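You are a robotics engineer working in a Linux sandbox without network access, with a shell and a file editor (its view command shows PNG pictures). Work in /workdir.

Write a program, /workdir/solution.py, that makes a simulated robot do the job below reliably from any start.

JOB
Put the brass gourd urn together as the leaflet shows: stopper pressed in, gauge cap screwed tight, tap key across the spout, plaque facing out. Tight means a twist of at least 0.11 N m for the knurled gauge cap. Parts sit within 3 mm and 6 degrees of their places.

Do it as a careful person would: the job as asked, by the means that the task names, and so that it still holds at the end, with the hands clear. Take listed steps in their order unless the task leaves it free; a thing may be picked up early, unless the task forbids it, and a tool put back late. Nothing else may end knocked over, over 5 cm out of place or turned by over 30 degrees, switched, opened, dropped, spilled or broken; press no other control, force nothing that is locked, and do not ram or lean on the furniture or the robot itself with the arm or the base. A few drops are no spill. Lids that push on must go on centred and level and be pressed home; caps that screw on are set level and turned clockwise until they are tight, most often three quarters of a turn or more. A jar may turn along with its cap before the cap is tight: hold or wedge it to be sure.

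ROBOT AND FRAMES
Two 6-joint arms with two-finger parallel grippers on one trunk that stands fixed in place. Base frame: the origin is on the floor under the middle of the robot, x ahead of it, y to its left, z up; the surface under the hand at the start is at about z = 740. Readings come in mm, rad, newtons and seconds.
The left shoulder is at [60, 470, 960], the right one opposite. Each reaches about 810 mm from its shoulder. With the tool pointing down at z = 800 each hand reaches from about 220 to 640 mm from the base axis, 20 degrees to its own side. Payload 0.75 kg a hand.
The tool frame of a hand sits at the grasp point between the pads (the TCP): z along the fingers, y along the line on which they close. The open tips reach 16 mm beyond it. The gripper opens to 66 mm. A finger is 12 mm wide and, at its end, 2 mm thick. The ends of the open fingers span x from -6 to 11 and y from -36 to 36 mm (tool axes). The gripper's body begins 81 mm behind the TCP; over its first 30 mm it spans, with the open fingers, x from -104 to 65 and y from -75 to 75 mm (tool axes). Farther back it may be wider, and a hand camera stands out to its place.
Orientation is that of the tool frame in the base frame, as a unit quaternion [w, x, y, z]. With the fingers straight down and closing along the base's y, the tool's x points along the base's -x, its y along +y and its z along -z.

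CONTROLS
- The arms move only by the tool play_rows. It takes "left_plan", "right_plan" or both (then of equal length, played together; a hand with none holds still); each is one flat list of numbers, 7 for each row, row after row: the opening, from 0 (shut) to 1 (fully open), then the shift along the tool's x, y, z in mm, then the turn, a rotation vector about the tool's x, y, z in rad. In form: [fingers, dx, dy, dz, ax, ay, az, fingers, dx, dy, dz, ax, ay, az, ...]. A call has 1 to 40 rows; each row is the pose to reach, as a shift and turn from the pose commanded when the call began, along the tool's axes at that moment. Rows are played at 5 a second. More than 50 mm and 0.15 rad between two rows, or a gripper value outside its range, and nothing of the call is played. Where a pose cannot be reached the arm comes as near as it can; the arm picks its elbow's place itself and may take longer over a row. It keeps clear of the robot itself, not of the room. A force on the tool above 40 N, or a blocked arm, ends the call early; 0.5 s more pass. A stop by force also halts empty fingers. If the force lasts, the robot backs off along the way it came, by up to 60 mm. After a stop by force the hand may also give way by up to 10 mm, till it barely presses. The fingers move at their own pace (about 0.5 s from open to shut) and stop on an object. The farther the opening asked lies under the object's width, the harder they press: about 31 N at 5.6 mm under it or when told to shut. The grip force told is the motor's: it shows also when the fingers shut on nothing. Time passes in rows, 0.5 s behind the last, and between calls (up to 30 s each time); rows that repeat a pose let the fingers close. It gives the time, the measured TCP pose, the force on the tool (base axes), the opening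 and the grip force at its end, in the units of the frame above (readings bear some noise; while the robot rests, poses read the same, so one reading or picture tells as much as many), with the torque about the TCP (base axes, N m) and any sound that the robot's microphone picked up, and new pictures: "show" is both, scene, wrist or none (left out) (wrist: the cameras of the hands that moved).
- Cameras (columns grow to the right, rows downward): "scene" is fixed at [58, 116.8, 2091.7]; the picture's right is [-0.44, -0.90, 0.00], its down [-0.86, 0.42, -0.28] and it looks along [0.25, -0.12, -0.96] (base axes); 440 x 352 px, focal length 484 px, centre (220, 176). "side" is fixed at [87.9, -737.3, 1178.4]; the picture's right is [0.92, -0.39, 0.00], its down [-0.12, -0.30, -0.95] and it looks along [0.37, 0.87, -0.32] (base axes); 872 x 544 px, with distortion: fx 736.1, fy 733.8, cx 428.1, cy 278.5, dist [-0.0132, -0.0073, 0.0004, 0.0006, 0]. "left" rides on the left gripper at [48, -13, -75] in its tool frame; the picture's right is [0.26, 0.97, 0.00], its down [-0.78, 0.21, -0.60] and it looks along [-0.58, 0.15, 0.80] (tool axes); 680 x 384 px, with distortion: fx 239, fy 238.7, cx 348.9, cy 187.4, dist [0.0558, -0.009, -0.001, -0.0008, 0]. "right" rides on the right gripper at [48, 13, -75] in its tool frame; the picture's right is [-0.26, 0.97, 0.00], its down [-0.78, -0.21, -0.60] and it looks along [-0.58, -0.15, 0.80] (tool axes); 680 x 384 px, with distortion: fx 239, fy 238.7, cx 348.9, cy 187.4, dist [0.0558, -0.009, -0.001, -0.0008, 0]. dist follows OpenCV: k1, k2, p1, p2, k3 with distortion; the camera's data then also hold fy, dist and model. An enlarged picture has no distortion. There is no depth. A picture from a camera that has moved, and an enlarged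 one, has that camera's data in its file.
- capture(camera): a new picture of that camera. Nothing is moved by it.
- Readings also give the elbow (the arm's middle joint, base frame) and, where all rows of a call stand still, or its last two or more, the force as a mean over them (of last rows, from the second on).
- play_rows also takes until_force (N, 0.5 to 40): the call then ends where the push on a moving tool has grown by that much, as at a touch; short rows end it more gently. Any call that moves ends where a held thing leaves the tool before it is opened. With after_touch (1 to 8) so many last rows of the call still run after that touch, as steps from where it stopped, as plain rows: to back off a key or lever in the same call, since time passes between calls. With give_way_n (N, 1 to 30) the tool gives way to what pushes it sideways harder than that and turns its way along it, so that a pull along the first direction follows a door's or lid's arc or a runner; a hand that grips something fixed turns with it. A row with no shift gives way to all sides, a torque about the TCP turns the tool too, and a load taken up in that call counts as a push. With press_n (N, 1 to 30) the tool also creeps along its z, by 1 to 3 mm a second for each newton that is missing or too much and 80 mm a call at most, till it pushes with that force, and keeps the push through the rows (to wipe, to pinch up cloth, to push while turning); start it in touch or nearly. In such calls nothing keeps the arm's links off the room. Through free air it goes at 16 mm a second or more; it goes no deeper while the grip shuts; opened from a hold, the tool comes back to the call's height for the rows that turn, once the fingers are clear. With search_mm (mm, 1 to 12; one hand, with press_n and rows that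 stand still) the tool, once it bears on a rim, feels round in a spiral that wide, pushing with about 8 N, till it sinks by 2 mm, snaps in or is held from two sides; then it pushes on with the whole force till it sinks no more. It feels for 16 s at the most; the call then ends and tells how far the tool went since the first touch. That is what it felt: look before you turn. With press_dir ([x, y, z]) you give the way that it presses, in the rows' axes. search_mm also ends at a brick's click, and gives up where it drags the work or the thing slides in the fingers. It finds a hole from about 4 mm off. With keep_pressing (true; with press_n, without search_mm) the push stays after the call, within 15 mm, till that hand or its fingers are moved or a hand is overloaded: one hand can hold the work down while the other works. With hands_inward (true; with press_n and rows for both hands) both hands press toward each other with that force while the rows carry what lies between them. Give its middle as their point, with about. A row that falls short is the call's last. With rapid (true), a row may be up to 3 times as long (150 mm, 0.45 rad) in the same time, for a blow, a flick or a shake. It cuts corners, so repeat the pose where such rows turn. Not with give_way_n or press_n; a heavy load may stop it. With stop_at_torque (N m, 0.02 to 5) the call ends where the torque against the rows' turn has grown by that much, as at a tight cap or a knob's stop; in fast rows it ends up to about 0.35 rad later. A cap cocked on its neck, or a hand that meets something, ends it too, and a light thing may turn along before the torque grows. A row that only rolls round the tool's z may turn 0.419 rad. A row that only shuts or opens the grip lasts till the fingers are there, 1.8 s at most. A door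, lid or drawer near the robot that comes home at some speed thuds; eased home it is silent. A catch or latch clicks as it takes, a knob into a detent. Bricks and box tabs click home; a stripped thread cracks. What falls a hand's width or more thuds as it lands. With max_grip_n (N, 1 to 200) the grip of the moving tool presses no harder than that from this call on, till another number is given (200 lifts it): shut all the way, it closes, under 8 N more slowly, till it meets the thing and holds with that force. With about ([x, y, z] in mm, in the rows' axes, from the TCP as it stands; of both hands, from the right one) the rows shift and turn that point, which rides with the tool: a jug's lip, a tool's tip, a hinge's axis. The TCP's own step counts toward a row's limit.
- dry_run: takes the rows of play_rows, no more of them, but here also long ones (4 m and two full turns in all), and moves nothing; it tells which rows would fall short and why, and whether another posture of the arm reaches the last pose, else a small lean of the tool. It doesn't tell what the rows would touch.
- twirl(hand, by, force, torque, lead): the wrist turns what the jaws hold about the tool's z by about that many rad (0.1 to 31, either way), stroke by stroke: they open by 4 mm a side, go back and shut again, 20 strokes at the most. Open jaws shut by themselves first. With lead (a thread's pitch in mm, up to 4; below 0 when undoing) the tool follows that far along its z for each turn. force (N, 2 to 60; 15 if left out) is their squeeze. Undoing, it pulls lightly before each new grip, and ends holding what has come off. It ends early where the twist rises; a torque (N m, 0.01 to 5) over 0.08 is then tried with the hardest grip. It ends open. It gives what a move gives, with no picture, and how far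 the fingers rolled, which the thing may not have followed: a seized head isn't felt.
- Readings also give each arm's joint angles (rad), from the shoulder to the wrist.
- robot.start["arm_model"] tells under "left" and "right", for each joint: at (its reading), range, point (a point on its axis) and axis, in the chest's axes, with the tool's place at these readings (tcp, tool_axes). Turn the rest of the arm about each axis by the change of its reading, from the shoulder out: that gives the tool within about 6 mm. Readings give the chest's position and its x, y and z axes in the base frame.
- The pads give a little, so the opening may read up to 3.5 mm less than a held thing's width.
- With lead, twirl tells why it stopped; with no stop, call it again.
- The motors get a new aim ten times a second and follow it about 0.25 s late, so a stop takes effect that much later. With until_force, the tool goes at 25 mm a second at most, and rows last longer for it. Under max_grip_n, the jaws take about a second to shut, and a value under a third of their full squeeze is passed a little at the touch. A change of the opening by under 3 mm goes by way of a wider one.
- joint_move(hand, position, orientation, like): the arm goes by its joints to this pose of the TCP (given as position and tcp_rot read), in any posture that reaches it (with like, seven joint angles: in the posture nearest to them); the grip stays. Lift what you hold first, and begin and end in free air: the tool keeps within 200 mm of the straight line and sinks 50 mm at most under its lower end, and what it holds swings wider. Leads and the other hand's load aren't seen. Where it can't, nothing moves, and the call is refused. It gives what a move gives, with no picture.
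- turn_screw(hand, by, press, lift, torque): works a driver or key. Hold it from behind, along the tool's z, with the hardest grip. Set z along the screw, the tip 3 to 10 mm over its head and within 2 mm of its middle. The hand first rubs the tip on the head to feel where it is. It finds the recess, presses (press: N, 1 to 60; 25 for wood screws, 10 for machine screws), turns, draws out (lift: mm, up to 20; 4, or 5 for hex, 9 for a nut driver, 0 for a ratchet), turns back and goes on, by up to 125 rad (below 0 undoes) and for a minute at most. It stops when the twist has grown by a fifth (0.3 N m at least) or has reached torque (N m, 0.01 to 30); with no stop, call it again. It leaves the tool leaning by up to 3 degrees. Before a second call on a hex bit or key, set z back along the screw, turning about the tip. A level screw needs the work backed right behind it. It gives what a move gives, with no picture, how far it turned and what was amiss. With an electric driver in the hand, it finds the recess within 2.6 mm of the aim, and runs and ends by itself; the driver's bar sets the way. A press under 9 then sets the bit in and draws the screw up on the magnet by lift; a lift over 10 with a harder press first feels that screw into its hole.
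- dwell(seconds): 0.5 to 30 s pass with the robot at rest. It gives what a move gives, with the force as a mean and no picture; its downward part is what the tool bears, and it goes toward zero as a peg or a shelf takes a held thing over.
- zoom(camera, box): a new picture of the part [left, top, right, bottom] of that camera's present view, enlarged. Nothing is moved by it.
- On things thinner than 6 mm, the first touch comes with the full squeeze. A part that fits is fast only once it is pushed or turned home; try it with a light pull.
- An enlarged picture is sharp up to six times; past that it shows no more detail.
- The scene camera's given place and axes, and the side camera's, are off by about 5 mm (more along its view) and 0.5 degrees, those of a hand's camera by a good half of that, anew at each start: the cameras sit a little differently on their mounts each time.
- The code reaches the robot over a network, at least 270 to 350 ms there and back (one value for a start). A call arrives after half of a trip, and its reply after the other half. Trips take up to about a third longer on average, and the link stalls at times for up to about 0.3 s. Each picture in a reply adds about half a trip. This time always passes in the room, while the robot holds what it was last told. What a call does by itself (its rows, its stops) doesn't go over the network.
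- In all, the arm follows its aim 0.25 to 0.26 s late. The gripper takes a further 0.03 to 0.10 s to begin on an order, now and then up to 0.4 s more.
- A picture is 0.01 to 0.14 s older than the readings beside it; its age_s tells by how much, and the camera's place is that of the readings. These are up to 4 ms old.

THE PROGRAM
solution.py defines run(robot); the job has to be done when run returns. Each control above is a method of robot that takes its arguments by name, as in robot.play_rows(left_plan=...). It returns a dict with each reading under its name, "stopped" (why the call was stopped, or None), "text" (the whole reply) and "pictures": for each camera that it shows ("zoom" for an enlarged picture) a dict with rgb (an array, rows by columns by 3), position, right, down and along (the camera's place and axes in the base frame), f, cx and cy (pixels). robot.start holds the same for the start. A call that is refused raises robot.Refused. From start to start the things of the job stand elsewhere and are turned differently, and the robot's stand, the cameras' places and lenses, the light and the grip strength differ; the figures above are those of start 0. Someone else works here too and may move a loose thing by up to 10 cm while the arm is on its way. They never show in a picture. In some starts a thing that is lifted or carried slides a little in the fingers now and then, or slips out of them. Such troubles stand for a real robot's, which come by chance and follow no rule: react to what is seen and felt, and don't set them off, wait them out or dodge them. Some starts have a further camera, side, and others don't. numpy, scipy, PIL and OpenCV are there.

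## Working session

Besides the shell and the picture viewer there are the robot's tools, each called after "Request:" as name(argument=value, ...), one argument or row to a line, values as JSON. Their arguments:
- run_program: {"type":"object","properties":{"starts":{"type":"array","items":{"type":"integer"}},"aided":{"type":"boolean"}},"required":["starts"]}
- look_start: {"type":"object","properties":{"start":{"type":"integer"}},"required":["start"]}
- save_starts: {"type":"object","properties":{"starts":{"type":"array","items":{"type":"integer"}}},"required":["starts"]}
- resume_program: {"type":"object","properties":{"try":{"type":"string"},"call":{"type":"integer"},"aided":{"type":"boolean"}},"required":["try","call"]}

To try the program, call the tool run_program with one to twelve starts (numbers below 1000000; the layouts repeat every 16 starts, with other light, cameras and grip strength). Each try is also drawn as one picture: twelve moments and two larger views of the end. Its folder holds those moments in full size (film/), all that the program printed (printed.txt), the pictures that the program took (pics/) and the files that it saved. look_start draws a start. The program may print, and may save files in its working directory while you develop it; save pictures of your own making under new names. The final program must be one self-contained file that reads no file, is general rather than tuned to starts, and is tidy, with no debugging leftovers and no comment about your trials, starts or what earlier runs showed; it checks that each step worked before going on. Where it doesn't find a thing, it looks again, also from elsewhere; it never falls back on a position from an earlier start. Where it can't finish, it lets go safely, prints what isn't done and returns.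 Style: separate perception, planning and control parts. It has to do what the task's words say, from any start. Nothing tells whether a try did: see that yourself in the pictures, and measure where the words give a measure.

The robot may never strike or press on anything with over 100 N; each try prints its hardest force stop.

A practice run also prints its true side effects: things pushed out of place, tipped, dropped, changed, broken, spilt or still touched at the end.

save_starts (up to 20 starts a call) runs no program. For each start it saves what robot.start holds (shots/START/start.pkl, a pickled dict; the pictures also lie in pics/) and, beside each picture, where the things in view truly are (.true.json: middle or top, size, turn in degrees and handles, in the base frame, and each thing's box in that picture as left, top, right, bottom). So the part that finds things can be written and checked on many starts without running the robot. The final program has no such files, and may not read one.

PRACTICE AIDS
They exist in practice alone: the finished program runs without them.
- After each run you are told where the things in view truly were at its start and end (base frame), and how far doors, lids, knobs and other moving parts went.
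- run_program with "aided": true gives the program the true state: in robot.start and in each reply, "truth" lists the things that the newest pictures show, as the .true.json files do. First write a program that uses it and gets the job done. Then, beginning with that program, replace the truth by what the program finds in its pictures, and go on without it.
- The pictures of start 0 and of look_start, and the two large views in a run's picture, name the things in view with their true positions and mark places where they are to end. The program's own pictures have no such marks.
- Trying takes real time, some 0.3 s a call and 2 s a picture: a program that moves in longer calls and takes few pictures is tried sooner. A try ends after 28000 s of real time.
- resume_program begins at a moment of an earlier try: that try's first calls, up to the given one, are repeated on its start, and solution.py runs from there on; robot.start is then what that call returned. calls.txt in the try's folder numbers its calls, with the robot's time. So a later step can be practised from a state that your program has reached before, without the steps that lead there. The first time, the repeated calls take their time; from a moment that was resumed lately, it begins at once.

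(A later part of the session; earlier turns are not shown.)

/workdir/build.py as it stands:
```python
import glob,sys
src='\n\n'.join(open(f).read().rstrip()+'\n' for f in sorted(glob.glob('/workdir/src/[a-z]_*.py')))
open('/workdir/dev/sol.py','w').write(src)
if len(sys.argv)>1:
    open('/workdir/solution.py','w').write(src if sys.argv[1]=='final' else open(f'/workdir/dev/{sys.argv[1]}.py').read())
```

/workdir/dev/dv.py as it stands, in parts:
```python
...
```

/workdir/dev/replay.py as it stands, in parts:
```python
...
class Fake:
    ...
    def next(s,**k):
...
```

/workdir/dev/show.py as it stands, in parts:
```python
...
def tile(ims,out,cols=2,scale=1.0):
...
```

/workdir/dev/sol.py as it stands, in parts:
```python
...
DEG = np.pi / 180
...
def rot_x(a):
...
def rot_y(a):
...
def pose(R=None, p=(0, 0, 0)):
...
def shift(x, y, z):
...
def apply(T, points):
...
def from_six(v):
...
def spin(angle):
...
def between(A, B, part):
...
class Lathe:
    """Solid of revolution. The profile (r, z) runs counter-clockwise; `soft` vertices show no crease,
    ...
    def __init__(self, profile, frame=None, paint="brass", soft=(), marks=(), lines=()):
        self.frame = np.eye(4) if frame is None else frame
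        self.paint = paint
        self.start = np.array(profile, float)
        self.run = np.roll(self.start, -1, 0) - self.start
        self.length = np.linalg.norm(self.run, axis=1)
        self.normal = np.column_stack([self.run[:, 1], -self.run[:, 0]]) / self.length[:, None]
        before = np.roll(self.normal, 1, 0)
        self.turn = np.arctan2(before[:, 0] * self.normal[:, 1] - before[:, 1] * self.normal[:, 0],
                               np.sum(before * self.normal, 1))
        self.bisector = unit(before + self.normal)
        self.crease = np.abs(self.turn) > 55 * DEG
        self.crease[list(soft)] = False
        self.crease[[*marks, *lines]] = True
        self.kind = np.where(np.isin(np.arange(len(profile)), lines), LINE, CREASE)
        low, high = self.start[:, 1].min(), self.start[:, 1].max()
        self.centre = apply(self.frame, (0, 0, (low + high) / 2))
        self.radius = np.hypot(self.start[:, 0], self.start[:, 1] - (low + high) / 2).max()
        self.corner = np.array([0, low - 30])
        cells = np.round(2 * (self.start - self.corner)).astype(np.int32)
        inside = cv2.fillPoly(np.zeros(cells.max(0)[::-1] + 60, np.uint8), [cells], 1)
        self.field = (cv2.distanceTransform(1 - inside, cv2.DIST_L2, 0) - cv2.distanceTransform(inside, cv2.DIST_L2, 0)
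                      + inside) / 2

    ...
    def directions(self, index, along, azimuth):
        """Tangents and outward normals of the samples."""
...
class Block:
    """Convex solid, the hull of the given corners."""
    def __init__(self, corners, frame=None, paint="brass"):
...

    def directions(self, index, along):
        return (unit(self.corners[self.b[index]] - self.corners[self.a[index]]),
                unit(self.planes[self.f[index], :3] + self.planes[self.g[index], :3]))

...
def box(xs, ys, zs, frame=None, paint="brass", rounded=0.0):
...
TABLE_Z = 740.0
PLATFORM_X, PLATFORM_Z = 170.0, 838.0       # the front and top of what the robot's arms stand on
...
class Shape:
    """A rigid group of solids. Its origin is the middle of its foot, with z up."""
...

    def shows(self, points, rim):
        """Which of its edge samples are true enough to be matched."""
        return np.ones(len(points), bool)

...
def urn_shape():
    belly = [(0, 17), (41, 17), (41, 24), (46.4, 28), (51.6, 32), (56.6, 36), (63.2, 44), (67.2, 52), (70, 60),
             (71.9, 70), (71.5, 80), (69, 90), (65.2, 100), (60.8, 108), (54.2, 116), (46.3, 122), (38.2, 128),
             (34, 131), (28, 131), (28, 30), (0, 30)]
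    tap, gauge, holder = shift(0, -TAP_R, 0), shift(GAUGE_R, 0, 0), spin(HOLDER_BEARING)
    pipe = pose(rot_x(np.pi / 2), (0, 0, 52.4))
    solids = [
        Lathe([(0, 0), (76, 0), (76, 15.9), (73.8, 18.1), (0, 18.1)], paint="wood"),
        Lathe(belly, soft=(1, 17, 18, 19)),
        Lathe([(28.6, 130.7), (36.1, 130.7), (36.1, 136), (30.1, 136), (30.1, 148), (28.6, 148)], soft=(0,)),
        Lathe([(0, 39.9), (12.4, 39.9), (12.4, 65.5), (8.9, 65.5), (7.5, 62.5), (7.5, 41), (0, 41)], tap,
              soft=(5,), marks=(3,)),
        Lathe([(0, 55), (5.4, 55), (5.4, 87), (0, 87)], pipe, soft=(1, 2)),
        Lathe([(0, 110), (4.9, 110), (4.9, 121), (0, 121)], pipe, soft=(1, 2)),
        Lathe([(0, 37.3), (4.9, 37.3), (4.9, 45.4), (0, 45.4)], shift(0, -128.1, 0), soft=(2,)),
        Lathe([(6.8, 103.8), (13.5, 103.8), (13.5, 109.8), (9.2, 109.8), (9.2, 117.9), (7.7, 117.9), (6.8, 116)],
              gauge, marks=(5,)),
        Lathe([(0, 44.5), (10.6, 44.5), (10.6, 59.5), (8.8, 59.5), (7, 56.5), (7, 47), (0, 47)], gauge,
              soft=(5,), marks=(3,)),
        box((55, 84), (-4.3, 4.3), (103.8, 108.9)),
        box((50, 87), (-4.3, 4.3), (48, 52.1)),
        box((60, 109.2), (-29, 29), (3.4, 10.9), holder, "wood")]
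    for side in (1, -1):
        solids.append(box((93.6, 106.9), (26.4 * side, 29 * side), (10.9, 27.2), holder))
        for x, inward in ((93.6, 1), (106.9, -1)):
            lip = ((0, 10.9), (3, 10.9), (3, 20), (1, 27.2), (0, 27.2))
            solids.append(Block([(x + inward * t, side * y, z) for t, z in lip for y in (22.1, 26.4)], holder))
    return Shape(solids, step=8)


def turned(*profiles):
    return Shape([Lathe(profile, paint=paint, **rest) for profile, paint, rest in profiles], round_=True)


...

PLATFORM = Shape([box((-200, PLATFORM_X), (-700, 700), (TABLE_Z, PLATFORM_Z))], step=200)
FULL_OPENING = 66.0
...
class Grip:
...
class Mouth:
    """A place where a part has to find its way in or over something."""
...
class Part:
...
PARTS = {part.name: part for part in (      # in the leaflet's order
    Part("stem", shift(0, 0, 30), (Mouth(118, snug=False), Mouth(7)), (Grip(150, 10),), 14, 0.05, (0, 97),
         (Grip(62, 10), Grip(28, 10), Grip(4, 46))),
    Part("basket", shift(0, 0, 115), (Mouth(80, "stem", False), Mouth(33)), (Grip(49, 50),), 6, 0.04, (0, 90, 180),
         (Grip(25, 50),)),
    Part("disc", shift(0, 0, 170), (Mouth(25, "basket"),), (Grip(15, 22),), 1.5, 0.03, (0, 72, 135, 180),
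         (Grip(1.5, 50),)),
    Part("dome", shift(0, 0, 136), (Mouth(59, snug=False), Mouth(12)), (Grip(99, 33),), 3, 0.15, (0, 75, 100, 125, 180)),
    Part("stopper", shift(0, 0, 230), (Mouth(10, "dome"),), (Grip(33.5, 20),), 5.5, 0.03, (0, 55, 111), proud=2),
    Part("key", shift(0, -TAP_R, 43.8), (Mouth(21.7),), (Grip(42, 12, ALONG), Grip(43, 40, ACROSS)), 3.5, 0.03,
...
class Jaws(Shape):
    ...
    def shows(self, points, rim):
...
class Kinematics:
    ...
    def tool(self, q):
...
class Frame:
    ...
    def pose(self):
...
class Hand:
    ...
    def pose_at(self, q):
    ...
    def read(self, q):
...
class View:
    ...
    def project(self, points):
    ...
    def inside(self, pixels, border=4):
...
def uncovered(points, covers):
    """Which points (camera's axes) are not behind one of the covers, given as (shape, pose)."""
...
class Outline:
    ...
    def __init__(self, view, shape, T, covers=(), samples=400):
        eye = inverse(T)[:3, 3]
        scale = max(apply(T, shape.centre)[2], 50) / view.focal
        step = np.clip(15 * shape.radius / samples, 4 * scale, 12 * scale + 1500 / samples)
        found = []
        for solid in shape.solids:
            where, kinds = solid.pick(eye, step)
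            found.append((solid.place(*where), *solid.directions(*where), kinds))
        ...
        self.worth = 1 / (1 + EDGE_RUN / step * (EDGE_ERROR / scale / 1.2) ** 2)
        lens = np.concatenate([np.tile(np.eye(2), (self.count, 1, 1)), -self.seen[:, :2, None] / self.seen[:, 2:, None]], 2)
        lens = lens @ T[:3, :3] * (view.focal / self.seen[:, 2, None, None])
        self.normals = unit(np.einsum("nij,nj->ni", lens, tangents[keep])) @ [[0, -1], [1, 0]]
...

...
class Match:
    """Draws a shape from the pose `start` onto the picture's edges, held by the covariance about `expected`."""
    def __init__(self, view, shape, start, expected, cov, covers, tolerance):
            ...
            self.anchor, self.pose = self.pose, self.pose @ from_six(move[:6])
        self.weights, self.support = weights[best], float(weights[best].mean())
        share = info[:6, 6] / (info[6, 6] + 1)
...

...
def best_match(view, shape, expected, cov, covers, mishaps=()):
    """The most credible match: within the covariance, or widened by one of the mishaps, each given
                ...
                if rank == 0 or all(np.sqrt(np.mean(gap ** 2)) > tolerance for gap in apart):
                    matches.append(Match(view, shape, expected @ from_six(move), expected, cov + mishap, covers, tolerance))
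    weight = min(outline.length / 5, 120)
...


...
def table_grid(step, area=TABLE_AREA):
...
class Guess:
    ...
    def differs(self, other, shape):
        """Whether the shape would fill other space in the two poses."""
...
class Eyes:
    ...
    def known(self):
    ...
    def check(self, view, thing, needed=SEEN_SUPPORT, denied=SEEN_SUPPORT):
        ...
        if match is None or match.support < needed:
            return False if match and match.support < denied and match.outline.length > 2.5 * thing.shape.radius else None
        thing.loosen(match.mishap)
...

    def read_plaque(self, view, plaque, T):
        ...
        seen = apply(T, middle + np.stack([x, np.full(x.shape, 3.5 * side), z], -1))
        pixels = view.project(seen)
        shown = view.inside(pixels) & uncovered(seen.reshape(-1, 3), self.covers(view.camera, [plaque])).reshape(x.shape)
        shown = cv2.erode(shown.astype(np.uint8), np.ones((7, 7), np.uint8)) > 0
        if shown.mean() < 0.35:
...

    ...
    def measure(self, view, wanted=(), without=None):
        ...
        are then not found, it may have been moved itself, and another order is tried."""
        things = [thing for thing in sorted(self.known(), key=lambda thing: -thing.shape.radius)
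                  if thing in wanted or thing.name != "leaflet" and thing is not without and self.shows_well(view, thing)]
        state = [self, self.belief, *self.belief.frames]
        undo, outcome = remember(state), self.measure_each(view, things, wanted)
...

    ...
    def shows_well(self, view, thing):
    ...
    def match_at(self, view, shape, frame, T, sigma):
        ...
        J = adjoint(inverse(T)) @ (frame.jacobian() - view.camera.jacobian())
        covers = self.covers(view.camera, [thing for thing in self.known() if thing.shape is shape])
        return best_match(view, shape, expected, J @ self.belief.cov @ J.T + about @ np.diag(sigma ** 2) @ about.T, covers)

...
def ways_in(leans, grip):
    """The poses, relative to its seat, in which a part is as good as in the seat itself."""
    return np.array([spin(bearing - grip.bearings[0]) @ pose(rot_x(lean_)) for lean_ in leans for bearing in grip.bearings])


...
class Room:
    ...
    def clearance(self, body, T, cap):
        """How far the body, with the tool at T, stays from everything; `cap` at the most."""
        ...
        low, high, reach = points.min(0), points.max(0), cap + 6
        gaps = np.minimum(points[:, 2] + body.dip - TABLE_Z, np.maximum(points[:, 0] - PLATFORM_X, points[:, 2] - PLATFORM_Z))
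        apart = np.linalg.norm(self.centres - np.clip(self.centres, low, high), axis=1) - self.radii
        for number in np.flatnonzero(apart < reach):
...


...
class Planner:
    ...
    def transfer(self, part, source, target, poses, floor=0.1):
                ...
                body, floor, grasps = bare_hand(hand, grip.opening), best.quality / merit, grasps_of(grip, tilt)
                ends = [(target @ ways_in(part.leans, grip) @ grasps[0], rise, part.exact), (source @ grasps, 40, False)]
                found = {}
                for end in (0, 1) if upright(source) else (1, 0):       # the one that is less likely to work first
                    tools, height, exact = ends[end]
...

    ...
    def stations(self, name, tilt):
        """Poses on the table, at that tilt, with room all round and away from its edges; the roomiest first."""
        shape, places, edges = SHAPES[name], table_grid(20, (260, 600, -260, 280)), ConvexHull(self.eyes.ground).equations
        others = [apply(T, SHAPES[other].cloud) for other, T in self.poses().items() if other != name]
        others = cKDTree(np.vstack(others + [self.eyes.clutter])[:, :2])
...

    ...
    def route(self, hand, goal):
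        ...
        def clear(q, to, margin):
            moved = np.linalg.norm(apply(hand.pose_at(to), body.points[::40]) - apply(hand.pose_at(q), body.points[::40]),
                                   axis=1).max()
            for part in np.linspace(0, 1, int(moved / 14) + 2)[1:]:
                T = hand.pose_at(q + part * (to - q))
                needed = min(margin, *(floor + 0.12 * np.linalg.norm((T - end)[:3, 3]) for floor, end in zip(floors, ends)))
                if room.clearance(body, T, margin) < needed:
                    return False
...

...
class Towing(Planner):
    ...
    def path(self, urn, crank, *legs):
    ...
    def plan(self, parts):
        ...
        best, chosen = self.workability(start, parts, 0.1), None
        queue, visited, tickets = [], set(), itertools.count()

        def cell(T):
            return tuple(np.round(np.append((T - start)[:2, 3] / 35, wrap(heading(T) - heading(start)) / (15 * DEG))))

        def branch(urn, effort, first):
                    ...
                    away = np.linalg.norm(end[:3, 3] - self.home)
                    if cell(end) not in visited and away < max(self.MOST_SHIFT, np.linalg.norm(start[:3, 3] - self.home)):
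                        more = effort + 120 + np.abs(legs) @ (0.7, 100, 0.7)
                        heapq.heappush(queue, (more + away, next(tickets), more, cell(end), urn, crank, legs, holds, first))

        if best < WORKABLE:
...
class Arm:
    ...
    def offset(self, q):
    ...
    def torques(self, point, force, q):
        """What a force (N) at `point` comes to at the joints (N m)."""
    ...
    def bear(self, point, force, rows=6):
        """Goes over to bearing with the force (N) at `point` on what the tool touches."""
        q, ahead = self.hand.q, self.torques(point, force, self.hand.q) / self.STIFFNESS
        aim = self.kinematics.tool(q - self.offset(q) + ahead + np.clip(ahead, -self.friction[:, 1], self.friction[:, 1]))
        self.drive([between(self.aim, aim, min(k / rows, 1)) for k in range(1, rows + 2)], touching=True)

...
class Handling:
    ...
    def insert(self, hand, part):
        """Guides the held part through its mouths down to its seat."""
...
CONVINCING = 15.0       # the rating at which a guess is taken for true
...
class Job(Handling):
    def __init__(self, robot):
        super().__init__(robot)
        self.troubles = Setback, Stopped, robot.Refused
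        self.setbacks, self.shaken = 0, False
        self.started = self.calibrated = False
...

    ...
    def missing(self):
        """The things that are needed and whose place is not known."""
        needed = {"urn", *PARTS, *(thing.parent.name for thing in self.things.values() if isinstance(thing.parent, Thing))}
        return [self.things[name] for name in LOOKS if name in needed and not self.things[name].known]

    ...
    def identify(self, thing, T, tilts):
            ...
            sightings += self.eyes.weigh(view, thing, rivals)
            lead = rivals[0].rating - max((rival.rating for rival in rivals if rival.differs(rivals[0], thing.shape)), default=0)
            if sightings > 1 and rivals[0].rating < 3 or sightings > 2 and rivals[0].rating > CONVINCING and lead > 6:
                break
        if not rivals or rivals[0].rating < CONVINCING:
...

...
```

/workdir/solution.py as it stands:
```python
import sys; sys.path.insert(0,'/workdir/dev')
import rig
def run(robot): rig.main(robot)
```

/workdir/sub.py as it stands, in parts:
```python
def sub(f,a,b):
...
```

```bash
cd /workdir && grep -n "paint" dev/dv.py dev/rig.py dev/replay.py dev/tp*.py | head; python -c "import pyflakes" ; python - <<'E'
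import ast,re,collections
src=open('/workdir/dev/sol.py').read()
t=ast.parse(src)
names=collections.Counter(re.findall(r'[A-Za-z_][A-Za-z_0-9]*',src))
defs=set()
for n in ast.walk(t):
    if isinstance(n,(ast.FunctionDef,ast.ClassDef)): defs.add(n.name)
    if isinstance(n,ast.Name) and isinstance(n.ctx,ast.Store): defs.add(n.id)
    if isinstance(n,ast.Attribute) and isinstance(n.ctx,ast.Store): defs.add(n.attr)
    if isinstance(n,ast.alias): defs.add(n.asname or n.name)
    if isinstance(n,ast.arg): defs.add(n.arg)
print([d for d in defs if names[d]<2])
loads=collections.Counter(n.attr for n in ast.walk(t) if isinstance(n,ast.Attribute) and isinstance(n.ctx,ast.Load))
print([n.attr for n in ast.walk(t) if isinstance(n,ast.Attribute) and isinstance(n.ctx,ast.Store) and not loads[n.attr]])
for f in ast.walk(t):
    if isinstance(f,ast.FunctionDef):
        used={n.id for n in ast.walk(f) if isinstance(n,ast.Name) and isinstance(n.ctx,ast.Load)}
        st={n.id for n in ast.walk(f) if isinstance(n,ast.Name) and isinstance(n.ctx,ast.Store)}|{a.arg for a in f.args.args}
        u=st-used-{'self','_'}
        if u: print(f.name,u)
for i,l in enumerate(src.split('\n')):
    if len(l)>120: print(i+1,len(l),l.strip()[:70])
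E
```

```text
[]
['weights']
directions {'along'}
shows {'rim'}
468 121 Part("dome", shift(0, 0, 136), (Mouth(59, snug=False), Mouth(12)), (Gr
925 124 lens = np.concatenate([np.tile(np.eye(2), (self.count, 1, 1)), -self.s
1018 124 matches.append(Match(view, shape, expected @ from_six(move), expected,
1190 122 return False if match and match.support < denied and match.outline.len
1208 121 shown = view.inside(pixels) & uncovered(seen.reshape(-1, 3), self.cove
1234 122 if thing in wanted or thing.name != "leaflet" and thing is not without
1395 123 return best_match(view, shape, expected, J @ self.belief.cov @ J.T + a
1500 124 return np.array([spin(bearing - grip.bearings[0]) @ pose(rot_x(lean_))
1564 126 gaps = np.minimum(points[:, 2] + body.dip - TABLE_Z, np.maximum(points
1643 121 ends = [(target @ ways_in(part.leans, grip) @ grasps[0], rise, part.ex
1691 122 shape, places, edges = SHAPES[name], table_grid(20, (260, 600, -260, 2
1775 122 moved = np.linalg.norm(apply(hand.pose_at(to), body.points[::40]) - ap
1779 124 needed = min(margin, *(floor + 0.12 * np.linalg.norm((T - end)[:3, 3])
1917 122 if cell(end) not in visited and away < max(self.MOST_SHIFT, np.linalg.
1919 124 heapq.heappush(queue, (more + away, next(tickets), more, cell(end), ur
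2110 122 aim = self.kinematics.tool(q - self.offset(q) + ahead + np.clip(ahead,
2507 123 needed = {"urn", *PARTS, *(thing.parent.name for thing in self.things.
2547 129 lead = rivals[0].rating - max((rival.rating for rival in rivals if rivTraceback (most recent call last):
  File "<string>", line 1, in <module>
    import pyflakes
ModuleNotFoundError: No module named 'pyflakes'
```

```bash
cd /workdir && cp -r src /tmp/src_043 && cat dev/dv.py | head -40; cat sub.py; grep -n 'paint\|"dark"\|"steel"\|"wood"\|"pale"\|"brass"\|"red"' src/*.py | cut -c1-170
```

```text
# dev helpers: overlays and truth comparison
import sol
from sol import *
from show import *
def truth_poses(tr):
    W={}
    for t in tr or []:
        k=t['name'].split()[-1]
        if k in SHAPES and 'foot_top_z' in t and 'gift' not in t['name']:
            W[k]=pose(rot_z(t['yaw']*DEG),[*t['centre'][:2],t['foot_top_z'][0]])
            if k=='urn': W[k]=W[k]@shift(-6.5,28.5,0)
    return W
def draw(view,matches,z=1):
    im=cv2.resize(gam(view.rgb),None,fx=z,fy=z,interpolation=cv2.INTER_CUBIC)
    for name,m in matches:
        if m is None or not hasattr(m,'weights'): continue
        px=view.project(apply(m.pose,m.outline.points))
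        for p,w in zip(px,m.weights): cv2.circle(im,tuple(np.round(((p+.5)*z-.5)*16).astype(int)),16,(0,255,0) if w>.4 else (255,0,0),-1,cv2.LINE_AA,4)
        cv2.putText(im,f'{name} {m.support:.2f}',tuple((px.mean(0)*z).astype(int)),0,.45,(0,255,255),1)
    return im
LOG=[]
_bm=sol.best_match
def bm(view,shape,*a):
    m=_bm(view,shape,*a); n=[k for k,v in SHAPES.items() if v is shape]; LOG.append((view,n[0] if n else type(shape).__name__,m)); return m
sol.best_match=bm
def sub(f,a,b):
    f='/workdir/src/'+{n[0]:n for n in __import__('os').listdir('/workdir/src') if n.endswith('.py')}[f] if len(f)==1 else f
    s=open(f).read(); assert s.count(a)==1,(f,a,s.count(a)); open(f,'w').write(s.replace(a,b))
def between(f,a,z,b):
    f='/workdir/src/'+{n[0]:n for n in __import__('os').listdir('/workdir/src') if n.endswith('.py')}[f] if len(f)==1 else f
    s=open(f).read(); assert s.count(a)==1,(f,a,s.count(a)); i=s.index(a); j=s.index(z,i+1) if z else len(s); open(f,'w').write(s[:i]+b+s[j:])
src/a_geometry.py:129:    def __init__(self, profile, frame=None, paint="brass", soft=(), marks=(), lines=()):
src/a_geometry.py:131:        self.paint = paint
src/a_geometry.py:229:    def __init__(self, corners, frame=None, paint="brass"):
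src/a_geometry.py:231:        self.paint = paint
src/a_geometry.py:245:        return Block(self.corners, T, self.paint)
src/a_geometry.py:283:def box(xs, ys, zs, frame=None, paint="brass", rounded=0.0):
src/a_geometry.py:289:    return Block(corners, frame, paint)
src/a_geometry.py:296:    return Block([np.add(p, r) for p in (start, end) for r in ring], paint="dark")
src/b_models.py:46:        Lathe([(0, 0), (76, 0), (76, 15.9), (73.8, 18.1), (0, 18.1)], paint="wood"),
src/b_models.py:60:        box((60, 109.2), (-29, 29), (3.4, 10.9), holder, "wood")]
src/b_models.py:70:    return Shape([Lathe(profile, paint=paint, **rest) for profile, paint, rest in profiles], round_=True)
src/b_models.py:75:    return Shape([box((0, 2), (-210, 210), (0, 305), board, "pale")], step=25)
src/b_models.py:80:    "rack": Shape([box((-25, 125), (-18, 18), (0, 21.7), paint="wood")], step=8),
src/b_models.py:81:    "stand": Shape([box((-19.5, 19.5), (-16, 16), (0, 4), paint="wood")]
src/b_models.py:82:                   + [box((7.4 * a, 19.5 * a), (3.6 * b, 16 * b), (4, 13.7), paint="wood")
src/b_models.py:86:                     (5, 84.8), (5, 160.5), (2, 165), (0, 165)], "steel", dict(soft=(4, 5, 6, 9)))),
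src/b_models.py:88:                       (7.15, 3), (7.15, 50), (5.65, 50)], "steel", dict(marks=(3,)))),
src/b_models.py:89:    "disc": turned(([(5.7, 0), (24.95, 0), (24.95, 3), (11, 3), (11, 17), (5.7, 17)], "steel", {})),
src/b_models.py:92:                     (16.5, 104), (14.7, 104), (14, 100), (14, 80), (31, 55)], "brass", dict(marks=(2,)))),
src/b_models.py:93:    "stopper": turned(([(0, 0), (11, 0), (15, 10), (0, 10)], "dark", dict(soft=(2,))),
src/b_models.py:95:                        (10.3, 33.4), (8, 37.5), (0, 39)], "brass", dict(soft=range(3, 9), marks=(2,)))),
src/b_models.py:97:                   "brass", dict(marks=(2,)))),
src/b_models.py:100:                  box((-20.1, 20.1), (-6, 6), (31.8, 46.8), paint="dark", rounded=3.0)]),
src/b_models.py:102:                    "pale", dict(marks=(1, 9), lines=range(3, 8)))),
src/b_models.py:103:    "plaque": Shape([box((-24.8, 24.8), (-3, 3), (0, 43.7), paint="red")]),
src/b_models.py:194:    return [Block([(x, side * y, z) for z, xs, ys in sections for x in xs for y in ys], paint="dark"),
src/b_models.py:195:            Lathe([(0, 6), (8.3, 6), (8.3, 25.5), (0, 25.5)], pose(rot_x(-side * np.pi / 2), (18.6, 0, -48.7)), "dark"),
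src/b_models.py:196:            box((-24, 19), (5 * side, 26 * side), (-72, -38), paint="dark")]
src/b_models.py:204:    box((-27, 27), (-76, 76), (-102, -73), paint="dark"),
src/b_models.py:205:    box((-45, 28), (-26, 26), (-150, -102), paint="dark"),
src/b_models.py:206:    box((-28, 28), (-32, 32), (-222, -150), paint="dark"),
src/b_models.py:208:           for y in (-25, 25)], paint="dark"))]
src/b_models.py:209:LENS = {side: Shape([box((44, 66), (side, -27 * side), (-97, -72), paint="dark")], step=8) for side in (1, -1)}
src/e_vision.py:50:        return {"brass": (blue < 0.62 * green) & (green > 0.6 * red) & (green < 1.05 * red), "dark": green < 0.6,
src/f_eyes.py:9:    "leaflet": ((0, 0, 0), None, 0), "urn": ((0, 0, 80), "brass", 55), "dome": ((0, 0, 45), "brass", 38),
src/f_eyes.py:10:    "rack": ((50, 0, 21), "dark", 12), "stand": ((0, 0, 14), "dark", 12), "basket": ((0, 0, 30), "plain", 22),
src/f_eyes.py:11:    "disc": ((0, 0, 3), "plain", 22), "stem": ((0, 0, 10), "plain", 21), "stopper": ((0, 0, 15), "brass", 11),
src/f_eyes.py:12:    "cap": ((0, 0, 20), "brass", 10), "key": ((0, 0, 39), "dark", 3), "tube": ((0, 0, 45), None, 0),
src/f_eyes.py:13:    "plaque": ((0, 0, 22), "dark", 2)}
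```

```bash
cd /workdir && cat > /tmp/e1.py <<'E'
import sys,re; sys.path.insert(0,'/workdir')
from sub import *
import pickle, numpy as np
sub('a','def __init__(self, profile, frame=None, paint="brass", soft=(), marks=(), lines=()):','def __init__(self, profile, frame=None, soft=(), marks=(), lines=()):')
sub('a','''        self.paint = paint
        self.start''','''        self.start''')
sub('a','def __init__(self, corners, frame=None, paint="brass"):','def __init__(self, corners, frame=None):')
sub('a','''        self.paint = paint
        hull''','''        hull''')
sub('a','Block(self.corners, T, self.paint)','Block(self.corners, T)')
sub('a','def box(xs, ys, zs, frame=None, paint="brass", rounded=0.0):','def box(xs, ys, zs, frame=None, rounded=0.0):')
sub('a','Block(corners, frame, paint)','Block(corners, frame)')
sub('a','for r in ring], paint="dark")','for r in ring])')
sub('a','    def directions(self, index, along):\n','    def directions(self, index, _):\n')
between('b','def turned(*profiles):','PLATFORM = Shape','''def turned(profile, **edges):
    return Shape([Lathe(profile, **edges)], round_=True)


SHAPES = {
    "urn": urn_shape(),
    "rack": Shape([box((-25, 125), (-18, 18), (0, 21.7))], step=8),
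    "stand": Shape([box((-19.5, 19.5), (-16, 16), (0, 4))]
                   + [box((7.4 * a, 19.5 * a), (3.6 * b, 16 * b), (4, 13.7)) for a in (1, -1) for b in (1, -1)]),
    "leaflet": Shape([box((0, 2), (-210, 210), (0, 305), pose(rot_y(30 * DEG)))], step=25),
    "stem": turned([(0, 0), (21.5, 0), (23, 2), (23, 5), (6.5, 15), (5, 17.5), (5, 81.8), (11, 81.8), (11, 84.8),
                    (5, 84.8), (5, 160.5), (2, 165), (0, 165)], soft=(4, 5, 6, 9)),
    "basket": turned([(5.7, 0), (22.4, 0), (24.95, 3.5), (24.95, 37.9), (24.95, 55), (23.3, 55), (23.3, 3),
                      (7.15, 3), (7.15, 50), (5.65, 50)], marks=(3,)),
    "disc": turned([(5.7, 0), (24.95, 0), (24.95, 3), (11, 3), (11, 17), (5.7, 17)]),
    "dome": turned([(31, 0), (35.1, 0), (35.1, 12), (38.4, 16), (41.7, 20), (45.6, 25), (48.3, 31), (49.3, 37),
                    (49.2, 44), (47.9, 52), (44.5, 60), (37.6, 68), (27.1, 76), (19.3, 82), (16.5, 87),
                    (16.5, 104), (14.7, 104), (14, 100), (14, 80), (31, 55)], marks=(2,)),
    "stopper": Shape([Lathe([(0, 0), (11, 0), (15, 10), (0, 10)], soft=(2,)),
                      Lathe([(0, 10), (17.9, 10), (17.9, 13.6), (13, 15.8), (8, 17.5), (8, 27.7), (10.3, 31.3),
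                             (10.3, 33.4), (8, 37.5), (0, 39)], soft=range(3, 9), marks=(2,))], round_=True),
    "cap": turned([(9.3, 0), (13.55, 0), (13.55, 34.9), (10.8, 36.8), (0, 37), (0, 30), (9.3, 30)], marks=(2,)),
    "key": Shape([Lathe([(0, 0), (5.5, 0), (6.9, 2), (6.9, 24.6), (9, 24.7), (5, 27.8), (5, 33), (0, 33)],
                        soft=(3, 5, 6)),
                  box((-20.1, 20.1), (-6, 6), (31.8, 46.8), rounded=3.0)]),
    "tube": turned([(0, 0), (5, 0), (6, 1)] + [(6, z) for z in range(25, 66, 10)] + [(6, 89), (5, 90), (0, 90)],
                   marks=(1, 9), lines=range(3, 8)),
    "plaque": Shape([box((-24.8, 24.8), (-3, 3), (0, 43.7))]),
}
''')
f='/workdir/src/b_models.py'; s=open(f).read()
s=re.sub(r', paint="\w+"','',s); s=s.replace(', holder, "wood")',', holder)').replace('(18.6, 0, -48.7)), "dark")','(18.6, 0, -48.7)))')
open(f,'w').write(s)
sub('b','''    Part("dome", shift(0, 0, 136), (Mouth(59, snug=False), Mouth(12)), (Grip(99, 33),), 3, 0.15, (0, 75, 100, 125, 180)),''','''    Part("dome", shift(0, 0, 136), (Mouth(59, snug=False), Mouth(12)), (Grip(99, 33),), 3, 0.15,
         (0, 75, 100, 125, 180)),''')
sub('b','''    def shows(self, points, rim):
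        """Which''','''    def shows(self, points, _):
        """Which''')
sub('e','''        lens = np.concatenate([np.tile(np.eye(2), (self.count, 1, 1)), -self.seen[:, :2, None] / self.seen[:, 2:, None]], 2)
''','''        slant = self.seen[:, :2, None] / self.seen[:, 2:, None]
        lens = np.concatenate([np.tile(np.eye(2), (self.count, 1, 1)), -slant], 2)
''')
sub('e','''                    matches.append(Match(view, shape, expected @ from_six(move), expected, cov + mishap, covers, tolerance))''','''                    start = expected @ from_six(move)
                    matches.append(Match(view, shape, start, expected, cov + mishap, covers, tolerance))''')
sub('e','''        self.weights, self.support = weights[best], float(weights[best].mean())''','''        self.weights = weights[best]
        self.support = float(self.weights.mean())''')
sub('f','''            return False if match and match.support < denied and match.outline.length > 2.5 * thing.shape.radius else None''','''            in_sight = match is not None and match.outline.length > 2.5 * thing.shape.radius
            return False if in_sight and match.support < denied else None''')
sub('f','''        pixels = view.project(seen)
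        shown = view.inside(pixels) & uncovered(seen.reshape(-1, 3), self.covers(view.camera, [plaque])).reshape(x.shape)
''','''        pixels, covers = view.project(seen), self.covers(view.camera, [plaque])
        shown = view.inside(pixels) & uncovered(seen.reshape(-1, 3), covers).reshape(x.shape)
''')
sub('f','''        things = [thing for thing in sorted(self.known(), key=lambda thing: -thing.shape.radius)
                  if thing in wanted or thing.name != "leaflet" and thing is not without and self.shows_well(view, thing)]
''','''        things = [thing for thing in sorted(self.known(), key=lambda thing: -thing.shape.radius) if thing in wanted
                  or thing.name != "leaflet" and thing is not without and self.shows_well(view, thing)]
''')
sub('f','''        covers = self.covers(view.camera, [thing for thing in self.known() if thing.shape is shape])
        return best_match(view, shape, expected, J @ self.belief.cov @ J.T + about @ np.diag(sigma ** 2) @ about.T, covers)''','''        cov = J @ self.belief.cov @ J.T + about @ np.diag(sigma ** 2) @ about.T
        covers = self.covers(view.camera, [thing for thing in self.known() if thing.shape is shape])
        return best_match(view, shape, expected, cov, covers)''')
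sub('g','''    return np.array([spin(bearing - grip.bearings[0]) @ pose(rot_x(lean_)) for lean_ in leans for bearing in grip.bearings])''','''    return np.array([spin(bearing - grip.bearings[0]) @ pose(rot_x(tilt))
                     for tilt in leans for bearing in grip.bearings])''')
sub('g','''        gaps = np.minimum(points[:, 2] + body.dip - TABLE_Z, np.maximum(points[:, 0] - PLATFORM_X, points[:, 2] - PLATFORM_Z))
''','''        off_platform = np.maximum(points[:, 0] - PLATFORM_X, points[:, 2] - PLATFORM_Z)
        gaps = np.minimum(points[:, 2] + body.dip - TABLE_Z, off_platform)
''')
sub('g','''                ends = [(target @ ways_in(part.leans, grip) @ grasps[0], rise, part.exact), (source @ grasps, 40, False)]
''','''                ends = [(target @ ways_in(part.leans, grip) @ grasps[0], rise, part.exact),
                        (source @ grasps, 40, False)]
''')
sub('g','''        shape, places, edges = SHAPES[name], table_grid(20, (260, 600, -260, 280)), ConvexHull(self.eyes.ground).equations
''','''        shape, places = SHAPES[name], table_grid(20, (260, 600, -260, 280))
        edges = ConvexHull(self.eyes.ground).equations
''')
sub('g','''            moved = np.linalg.norm(apply(hand.pose_at(to), body.points[::40]) - apply(hand.pose_at(q), body.points[::40]),
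                                   axis=1).max()
''','''            some = body.points[::40]
            moved = np.linalg.norm(apply(hand.pose_at(to), some) - apply(hand.pose_at(q), some), axis=1).max()
''')
sub('g','''                needed = min(margin, *(floor + 0.12 * np.linalg.norm((T - end)[:3, 3]) for floor, end in zip(floors, ends)))
                if room.clearance(body, T, margin) < needed:''','''                near_ends = [floor + 0.12 * np.linalg.norm((T - end)[:3, 3]) for floor, end in zip(floors, ends)]
                if room.clearance(body, T, margin) < min(margin, *near_ends):''')
sub('g','''        queue, visited, tickets = [], set(), itertools.count()
''','''        queue, visited, tickets = [], set(), itertools.count()
        farthest = max(self.MOST_SHIFT, np.linalg.norm(start[:3, 3] - self.home))
''')
sub('g','''                    if cell(end) not in visited and away < max(self.MOST_SHIFT, np.linalg.norm(start[:3, 3] - self.home)):
                        more = effort + 120 + np.abs(legs) @ (0.7, 100, 0.7)
                        heapq.heappush(queue, (more + away, next(tickets), more, cell(end), urn, crank, legs, holds, first))
''','''                    if cell(end) not in visited and away < farthest:
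                        more = effort + 120 + np.abs(legs) @ (0.7, 100, 0.7)
                        entry = more, cell(end), urn, crank, legs, holds, first
                        heapq.heappush(queue, (more + away, next(tickets), *entry))
''')
sub('h','''        q, ahead = self.hand.q, self.torques(point, force, self.hand.q) / self.STIFFNESS
        aim = self.kinematics.tool(q - self.offset(q) + ahead + np.clip(ahead, -self.friction[:, 1], self.friction[:, 1]))
''','''        q, band = self.hand.q, self.friction[:, 1]
        ahead = self.torques(point, force, q) / self.STIFFNESS
        aim = self.kinematics.tool(q - self.offset(q) + ahead + np.clip(ahead, -band, band))
''')
sub('j','''        needed = {"urn", *PARTS, *(thing.parent.name for thing in self.things.values() if isinstance(thing.parent, Thing))}
''','''        parents = [thing.parent.name for thing in self.things.values() if isinstance(thing.parent, Thing)]
        needed = {"urn", *PARTS, *parents}
''')
sub('j','''            lead = rivals[0].rating - max((rival.rating for rival in rivals if rival.differs(rivals[0], thing.shape)), default=0)
            if sightings > 1 and rivals[0].rating < 3 or sightings > 2 and rivals[0].rating > CONVINCING and lead > 6:
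''','''            best = rivals[0]
            lead = best.rating - max((rival.rating for rival in rivals if rival.differs(best, thing.shape)), default=0)
            if sightings > 1 and best.rating < 3 or sightings > 2 and best.rating > CONVINCING and lead > 6:
''')
E
cp dev/sol.py /tmp/sol_old.py; python /tmp/e1.py && python build.py && python - <<'E'
import sys; sys.path[:0]=['/tmp','/workdir/dev']
import sol, sol_old, numpy as np
for k in sol.SHAPES:
    a,b=sol.SHAPES[k],sol_old.SHAPES[k]
    assert np.allclose(a.cloud,b.cloud) and a.round==b.round
    for x,y in zip(a.solids,b.solids): assert (x.crease==y.crease).all()
print('same', [ (i,len(l)) for i,l in enumerate(open('/workdir/dev/sol.py').read().split('\n')) if len(l)>120])
E
```

```text
same []
```

```bash
cd /workdir && python - <<'E'
import sys; sys.path.insert(0,'/workdir')
from sub import *
sub('j','self.troubles = Setback, Stopped, robot.Refused\n','self.troubles = Setback, Stopped, robot.Refused, ValueError     # the last: a picture that makes no sense\n')
E
python build.py final && python -c "import ast;ast.parse(open('solution.py').read())" && wc solution.py
```

```text
  2746  16699 140458 solution.py
```

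Request:
run_program(
  starts=[208,209,210,211],
)

```text
start 208: the program ran to its end; ended at 2077 s after 1188 calls; force stops 0; side effects: none; picture: runs/044_start208/film.png
truly, at the start (base frame, mm): brass gourd urn middle [478.0, 39.0, 814.0], turned 176.0 degrees; riser stem middle [555.0, 247.0, 822.0], turned 122.0 degrees; herb basket middle [420.0, 219.0, 767.0], turned 10.0 degrees; spreader disc middle [318.0, 227.0, 748.0], turned 139.0 degrees; brass dome middle [481.0, -155.0, 792.0], turned -34.0 degrees; tap key middle [284.0, -75.0, 767.0], turned -90.0 degrees; sight tube middle [284.0, -175.0, 789.0], turned 90.0 degrees; red tea plaque middle [284.0, 110.0, 766.0], turned -90.0 degrees; brass stopper middle [371.0, -169.0, 759.0], turned 67.0 degrees; knurled gauge cap middle [316.0, -16.0, 758.0], turned 158.0 degrees; yellow packet middle [324.0, 355.0, 749.0], turned -86.0 degrees; green packet middle [409.0, 355.0, 749.0], turned -90.0 degrees
truly, at the end (base frame, mm): brass gourd urn middle [517.0, 59.0, 814.0], turned -137.0 degrees; riser stem middle [541.0, 41.0, 853.0], turned 136.0 degrees; herb basket middle [541.0, 40.0, 883.0], turned -11.0 degrees; spreader disc middle [542.0, 39.0, 919.0], turned 85.0 degrees; brass dome middle [546.0, 23.0, 933.0], turned 65.0 degrees; tap key middle [475.0, 114.0, 807.0], turned -136.0 degrees; sight tube middle [471.0, -23.0, 835.0], turned 74.0 degrees; red tea plaque middle [546.0, 141.0, 774.0], turned 177.0 degrees; brass stopper middle [550.0, 6.0, 992.0], turned 64.0 degrees; knurled gauge cap middle [471.0, -23.0, 869.0], turned 142.0 degrees; yellow packet middle [324.0, 355.0, 749.0], turned -86.0 degrees; red gift box right front ear middle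 [339.0, 454.0, 741.0], turned to -0.0 degrees (shut 90.0, open 0.0); green packet middle [409.0, 355.0, 749.0], turned -90.0 degrees; red gift box inner wall middle [285.0, 580.0, 741.0], turned to -0.0 degrees (shut 90.0, open 0.0); red gift box right side middle [434.0, 454.0, 741.0], turned to 0.0 degrees (shut 90.0, open 0.0); red gift box wall top middle [313.0, 580.0, 741.0], turned to -0.0 degrees (shut 90.0, open 0.0)
truly, parts that move: red gift box right front ear turns from 90 (shut) to 0 (open) degrees: -0 at the start, -0 to -0 on the way, -0 at the end; red gift box inner wall turns from 90 (shut) to 0 (open) degrees: -0 at the start, -0 to -0 on the way, -0 at the end; red gift box right side turns from 90 (shut) to 0 (open) degrees: 0 at the start, 0 to 0 on the way, 0 at the end; red gift box wall top turns from 90 (shut) to 0 (open) degrees: -0 at the start, -0 to -0 on the way, -0 at the end; red gift box right back ear turns from 90 (shut) to 0 (open) degrees: 0 at the start, 0 to 0 on the way, 0 at the end; red gift box right lid wing turns from 90 (shut) to 0 (open) degrees: 0 at the start, 0 to 0 on the way, 0 at the end
Setback: stopped in row 5 (left hand): the held thing left the tool; the commanded pose is now the measured one
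Setback: the key is not where it should be
Setback: the plaque does not go in
Setback: the urn is not where it should be
Setback: the fingers missed the plaque
The urn is put together.

start 209: the program ran to its end; ended at 1274 s after 753 calls; force stops 0; side effects: none; picture: runs/044_start209/film.png
truly, at the start (base frame, mm): brass gourd urn middle [519.0, 11.0, 814.0], turned 0.0 degrees; riser stem middle [394.0, 199.0, 822.0], turned 70.0 degrees; herb basket middle [593.0, 170.0, 767.0], turned -38.0 degrees; spreader disc middle [308.0, 134.0, 748.0], turned -61.0 degrees; brass dome middle [544.0, -189.0, 792.0], turned 31.0 degrees; tap key middle [334.0, -125.0, 767.0], turned -90.0 degrees; sight tube middle [334.0, -225.0, 789.0], turned 90.0 degrees; red tea plaque middle [334.0, 60.0, 766.0], turned -90.0 degrees; brass stopper middle [375.0, -31.0, 759.0], turned -172.0 degrees; knurled gauge cap middle [437.0, -207.0, 758.0], turned 135.0 degrees; yellow packet middle [374.0, 305.0, 749.0], turned -86.0 degrees; green packet middle [459.0, 305.0, 749.0], turned -90.0 degrees; blue packet middle [544.0, 305.0, 749.0], turned -94.0 degrees; red gift box right front ear middle [389.0, 404.0, 741.0], turned to -0.0 degrees (shut 90.0, open 0.0); red gift box right side middle [484.0, 404.0, 741.0], turned to 0.0 degrees (shut 90.0, open 0.0); orange tin middle [629.0, 310.0, 749.0], turned -90.0 degrees
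truly, at the end (base frame, mm): brass gourd urn middle [455.0, -20.0, 814.0], turned -43.0 degrees; riser stem middle [471.0, 4.0, 852.0], turned -16.0 degrees; herb basket middle [471.0, 4.0, 882.0], turned -63.0 degrees; spreader disc middle [471.0, 4.0, 918.0], turned -159.0 degrees; brass dome middle [471.0, 5.0, 928.0], turned 38.0 degrees; tap key middle [404.0, -66.0, 807.0], turned -43.0 degrees; sight tube middle [540.0, -60.0, 835.0], turned -113.0 degrees; red tea plaque middle [371.0, 1.0, 774.0], turned -90.0 degrees; brass stopper middle [471.0, 5.0, 990.0], turned 85.0 degrees; knurled gauge cap middle [540.0, -61.0, 869.0], turned 134.0 degrees; red gift box right front ear middle [389.0, 404.0, 741.0], turned to -0.0 degrees (shut 90.0, open 0.0); red gift box inner wall middle [335.0, 530.0, 741.0], turned to -0.0 degrees (shut 90.0, open 0.0); red gift box wall top middle [363.0, 530.0, 741.0], turned to -0.0 degrees (shut 90.0, open 0.0); yellow packet middle [374.0, 305.0, 749.0], turned -86.0 degrees; red gift box front wall middle [391.0, 530.0, 741.0], turned to -0.0 degrees (shut 90.0, open 0.0); red gift box right side middle [484.0, 404.0, 741.0], turned to 0.0 degrees (shut 90.0, open 0.0)
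truly, parts that move: red gift box right front ear turns from 90 (shut) to 0 (open) degrees: -0 at the start, -0 to -0 on the way, -0 at the end; red gift box right side turns from 90 (shut) to 0 (open) degrees: 0 at the start, 0 to 0 on the way, 0 at the end; red gift box inner wall turns from 90 (shut) to 0 (open) degrees: -0 at the start, -0 to -0 on the way, -0 at the end; red gift box wall top turns from 90 (shut) to 0 (open) degrees: -0 at the start, -0 to -0 on the way, -0 at the end; red gift box front wall turns from 90 (shut) to 0 (open) degrees: -0 at the start, -0 to -0 on the way, -0 at the end; red gift box right back ear turns from 90 (shut) to 0 (open) degrees: 0 at the start, 0 to 0 on the way, 0 at the end; red gift box right lid wing turns from 90 (shut) to 0 (open) degrees: 0 at the start, 0 to 0 on the way, 0 at the end
The urn is put together.

start 210: the program ran to its end; ended at 1159 s after 699 calls; force stops 0; side effects: none; picture: runs/044_start210/film.png
truly, at the start (base frame, mm): brass gourd urn middle [469.0, 21.0, 814.0], turned -63.0 degrees; riser stem middle [564.0, 232.0, 822.0], turned 3.0 degrees; herb basket middle [462.0, 226.0, 767.0], turned 177.0 degrees; spreader disc middle [350.0, 220.0, 748.0], turned 112.0 degrees; brass dome middle [446.0, -209.0, 792.0], turned 112.0 degrees; tap key middle [284.0, -125.0, 767.0], turned -90.0 degrees; sight tube middle [284.0, -225.0, 789.0], turned 90.0 degrees; red tea plaque middle [284.0, 60.0, 766.0], turned -90.0 degrees; brass stopper middle [277.0, -14.0, 759.0], turned -156.0 degrees; knurled gauge cap middle [350.0, -164.0, 758.0], turned -77.0 degrees; yellow packet middle [324.0, 305.0, 749.0], turned -86.0 degrees; green packet middle [409.0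, 305.0, 749.0], turned -90.0 degrees; blue packet middle [494.0, 305.0, 749.0], turned -94.0 degrees; red gift box right front ear middle [339.0, 404.0, 741.0], turned to -0.0 degrees (shut 90.0, open 0.0); red gift box right side middle [434.0, 404.0, 741.0], turned to 0.0 degrees (shut 90.0, open 0.0); orange tin middle [579.0, 310.0, 749.0], turned -90.0 degrees
truly, at the end (base frame, mm): brass gourd urn middle [468.0, 0.0, 814.0], turned -74.0 degrees; riser stem middle [493.0, 13.0, 852.0], turned -68.0 degrees; herb basket middle [494.0, 12.0, 882.0], turned 104.0 degrees; spreader disc middle [493.0, 12.0, 918.0], turned 51.0 degrees; brass dome middle [493.0, 14.0, 928.0], turned 157.0 degrees; tap key middle [399.0, -13.0, 807.0], turned -73.0 degrees; sight tube middle [520.0, -78.0, 835.0], turned 126.0 degrees; red tea plaque middle [406.0, 62.0, 774.0], turned -119.0 degrees; brass stopper middle [493.0, 14.0, 990.0], turned 139.0 degrees; knurled gauge cap middle [520.0, -78.0, 869.0], turned -132.0 degrees; red gift box right front ear middle [339.0, 404.0, 741.0], turned to -0.0 degrees (shut 90.0, open 0.0); red gift box inner wall middle [285.0, 530.0, 741.0], turned to -0.0 degrees (shut 90.0, open 0.0); red gift box wall top middle [312.0, 530.0, 741.0], turned to -0.0 degrees (shut 90.0, open 0.0); yellow packet middle [324.0, 305.0, 749.0], turned -86.0 degrees; red gift box front wall middle [340.0, 530.0, 741.0], turned to -0.0 degrees (shut 90.0, open 0.0); red gift box right side middle [434.0, 404.0, 741.0], turned to 0.0 degrees (shut 90.0, open 0.0)
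truly, parts that move: red gift box right front ear turns from 90 (shut) to 0 (open) degrees: -0 at the start, -0 to -0 on the way, -0 at the end; red gift box right side turns from 90 (shut) to 0 (open) degrees: 0 at the start, 0 to 0 on the way, 0 at the end; red gift box inner wall turns from 90 (shut) to 0 (open) degrees: -0 at the start, -0 to -0 on the way, -0 at the end; red gift box wall top turns from 90 (shut) to 0 (open) degrees: -0 at the start, -0 to -0 on the way, -0 at the end; red gift box front wall turns from 90 (shut) to 0 (open) degrees: -0 at the start, -0 to -0 on the way, -0 at the end; red gift box right back ear turns from 90 (shut) to 0 (open) degrees: 0 at the start, 0 to 0 on the way, 0 at the end; red gift box right lid wing turns from 90 (shut) to 0 (open) degrees: 0 at the start, 0 to 0 on the way, 0 at the end
Setback: the fingers do not get round the cap
The urn is put together.

start 211: the program ran to its end; ended at 993 s after 598 calls; force stops 0; side effects: none; picture: runs/044_start211/film.png
truly, at the start (base frame, mm): brass gourd urn middle [430.0, -72.0, 814.0], turned -93.0 degrees; riser stem middle [584.0, -139.0, 822.0], turned 1.0 degrees; herb basket middle [462.0, 102.0, 767.0], turned -178.0 degrees; spreader disc middle [349.0, 115.0, 748.0], turned -101.0 degrees; brass dome middle [544.0, -258.0, 792.0], turned 94.0 degrees; tap key middle [284.0, -175.0, 767.0], turned -90.0 degrees; sight tube middle [284.0, -275.0, 789.0], turned 90.0 degrees; red tea plaque middle [284.0, 10.0, 766.0], turned -90.0 degrees; brass stopper middle [433.0, -220.0, 759.0], turned -111.0 degrees; knurled gauge cap middle [270.0, -101.0, 758.0], turned -78.0 degrees; yellow packet middle [324.0, 255.0, 749.0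], turned -86.0 degrees; green packet middle [409.0, 255.0, 749.0], turned -90.0 degrees; blue packet middle [494.0, 255.0, 749.0], turned -94.0 degrees
truly, at the end (base frame, mm): brass gourd urn middle [430.0, -73.0, 814.0], turned -94.0 degrees; riser stem middle [459.0, -70.0, 852.0], turned 96.0 degrees; herb basket middle [459.0, -70.0, 882.0], turned 138.0 degrees; spreader disc middle [459.0, -71.0, 918.0], turned -48.0 degrees; brass dome middle [458.0, -69.0, 928.0], turned 81.0 degrees; tap key middle [361.0, -61.0, 808.0], turned -94.0 degrees; sight tube middle [451.0, -165.0, 835.0], turned -55.0 degrees; red tea plaque middle [393.0, 6.0, 774.0], turned -139.0 degrees; brass stopper middle [458.0, -69.0, 990.0], turned 162.0 degrees; knurled gauge cap middle [451.0, -165.0, 869.0], turned -45.0 degrees; red gift box inner wall middle [285.0, 480.0, 741.0], turned to -0.0 degrees (shut 90.0, open 0.0); red gift box wall top middle [313.0, 480.0, 741.0], turned to -0.0 degrees (shut 90.0, open 0.0); red gift box front wall middle [341.0, 480.0, 741.0], turned to -0.0 degrees (shut 90.0, open 0.0); red gift box right front ear middle [339.0, 354.0, 741.0], turned to -0.0 degrees (shut 90.0, open 0.0); red gift box middle [434.0, 480.0, 741.0], turned -90.0 degrees; yellow packet middle [324.0, 255.0, 749.0], turned -86.0 degrees
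truly, parts that move: red gift box inner wall turns from 90 (shut) to 0 (open) degrees: -0 at the start, -0 to -0 on the way, -0 at the end; red gift box wall top turns from 90 (shut) to 0 (open) degrees: -0 at the start, -0 to -0 on the way, -0 at the end; red gift box front wall turns from 90 (shut) to 0 (open) degrees: -0 at the start, -0 to -0 on the way, -0 at the end; red gift box right front ear turns from 90 (shut) to 0 (open) degrees: -0 at the start, -0 to -0 on the way, -0 at the end; red gift box right side turns from 90 (shut) to 0 (open) degrees: 0 at the start, 0 to 0 on the way, 0 at the end; red gift box right back ear turns from 90 (shut) to 0 (open) degrees: 0 at the start, 0 to 0 on the way, 0 at the end
The urn is put together.
```

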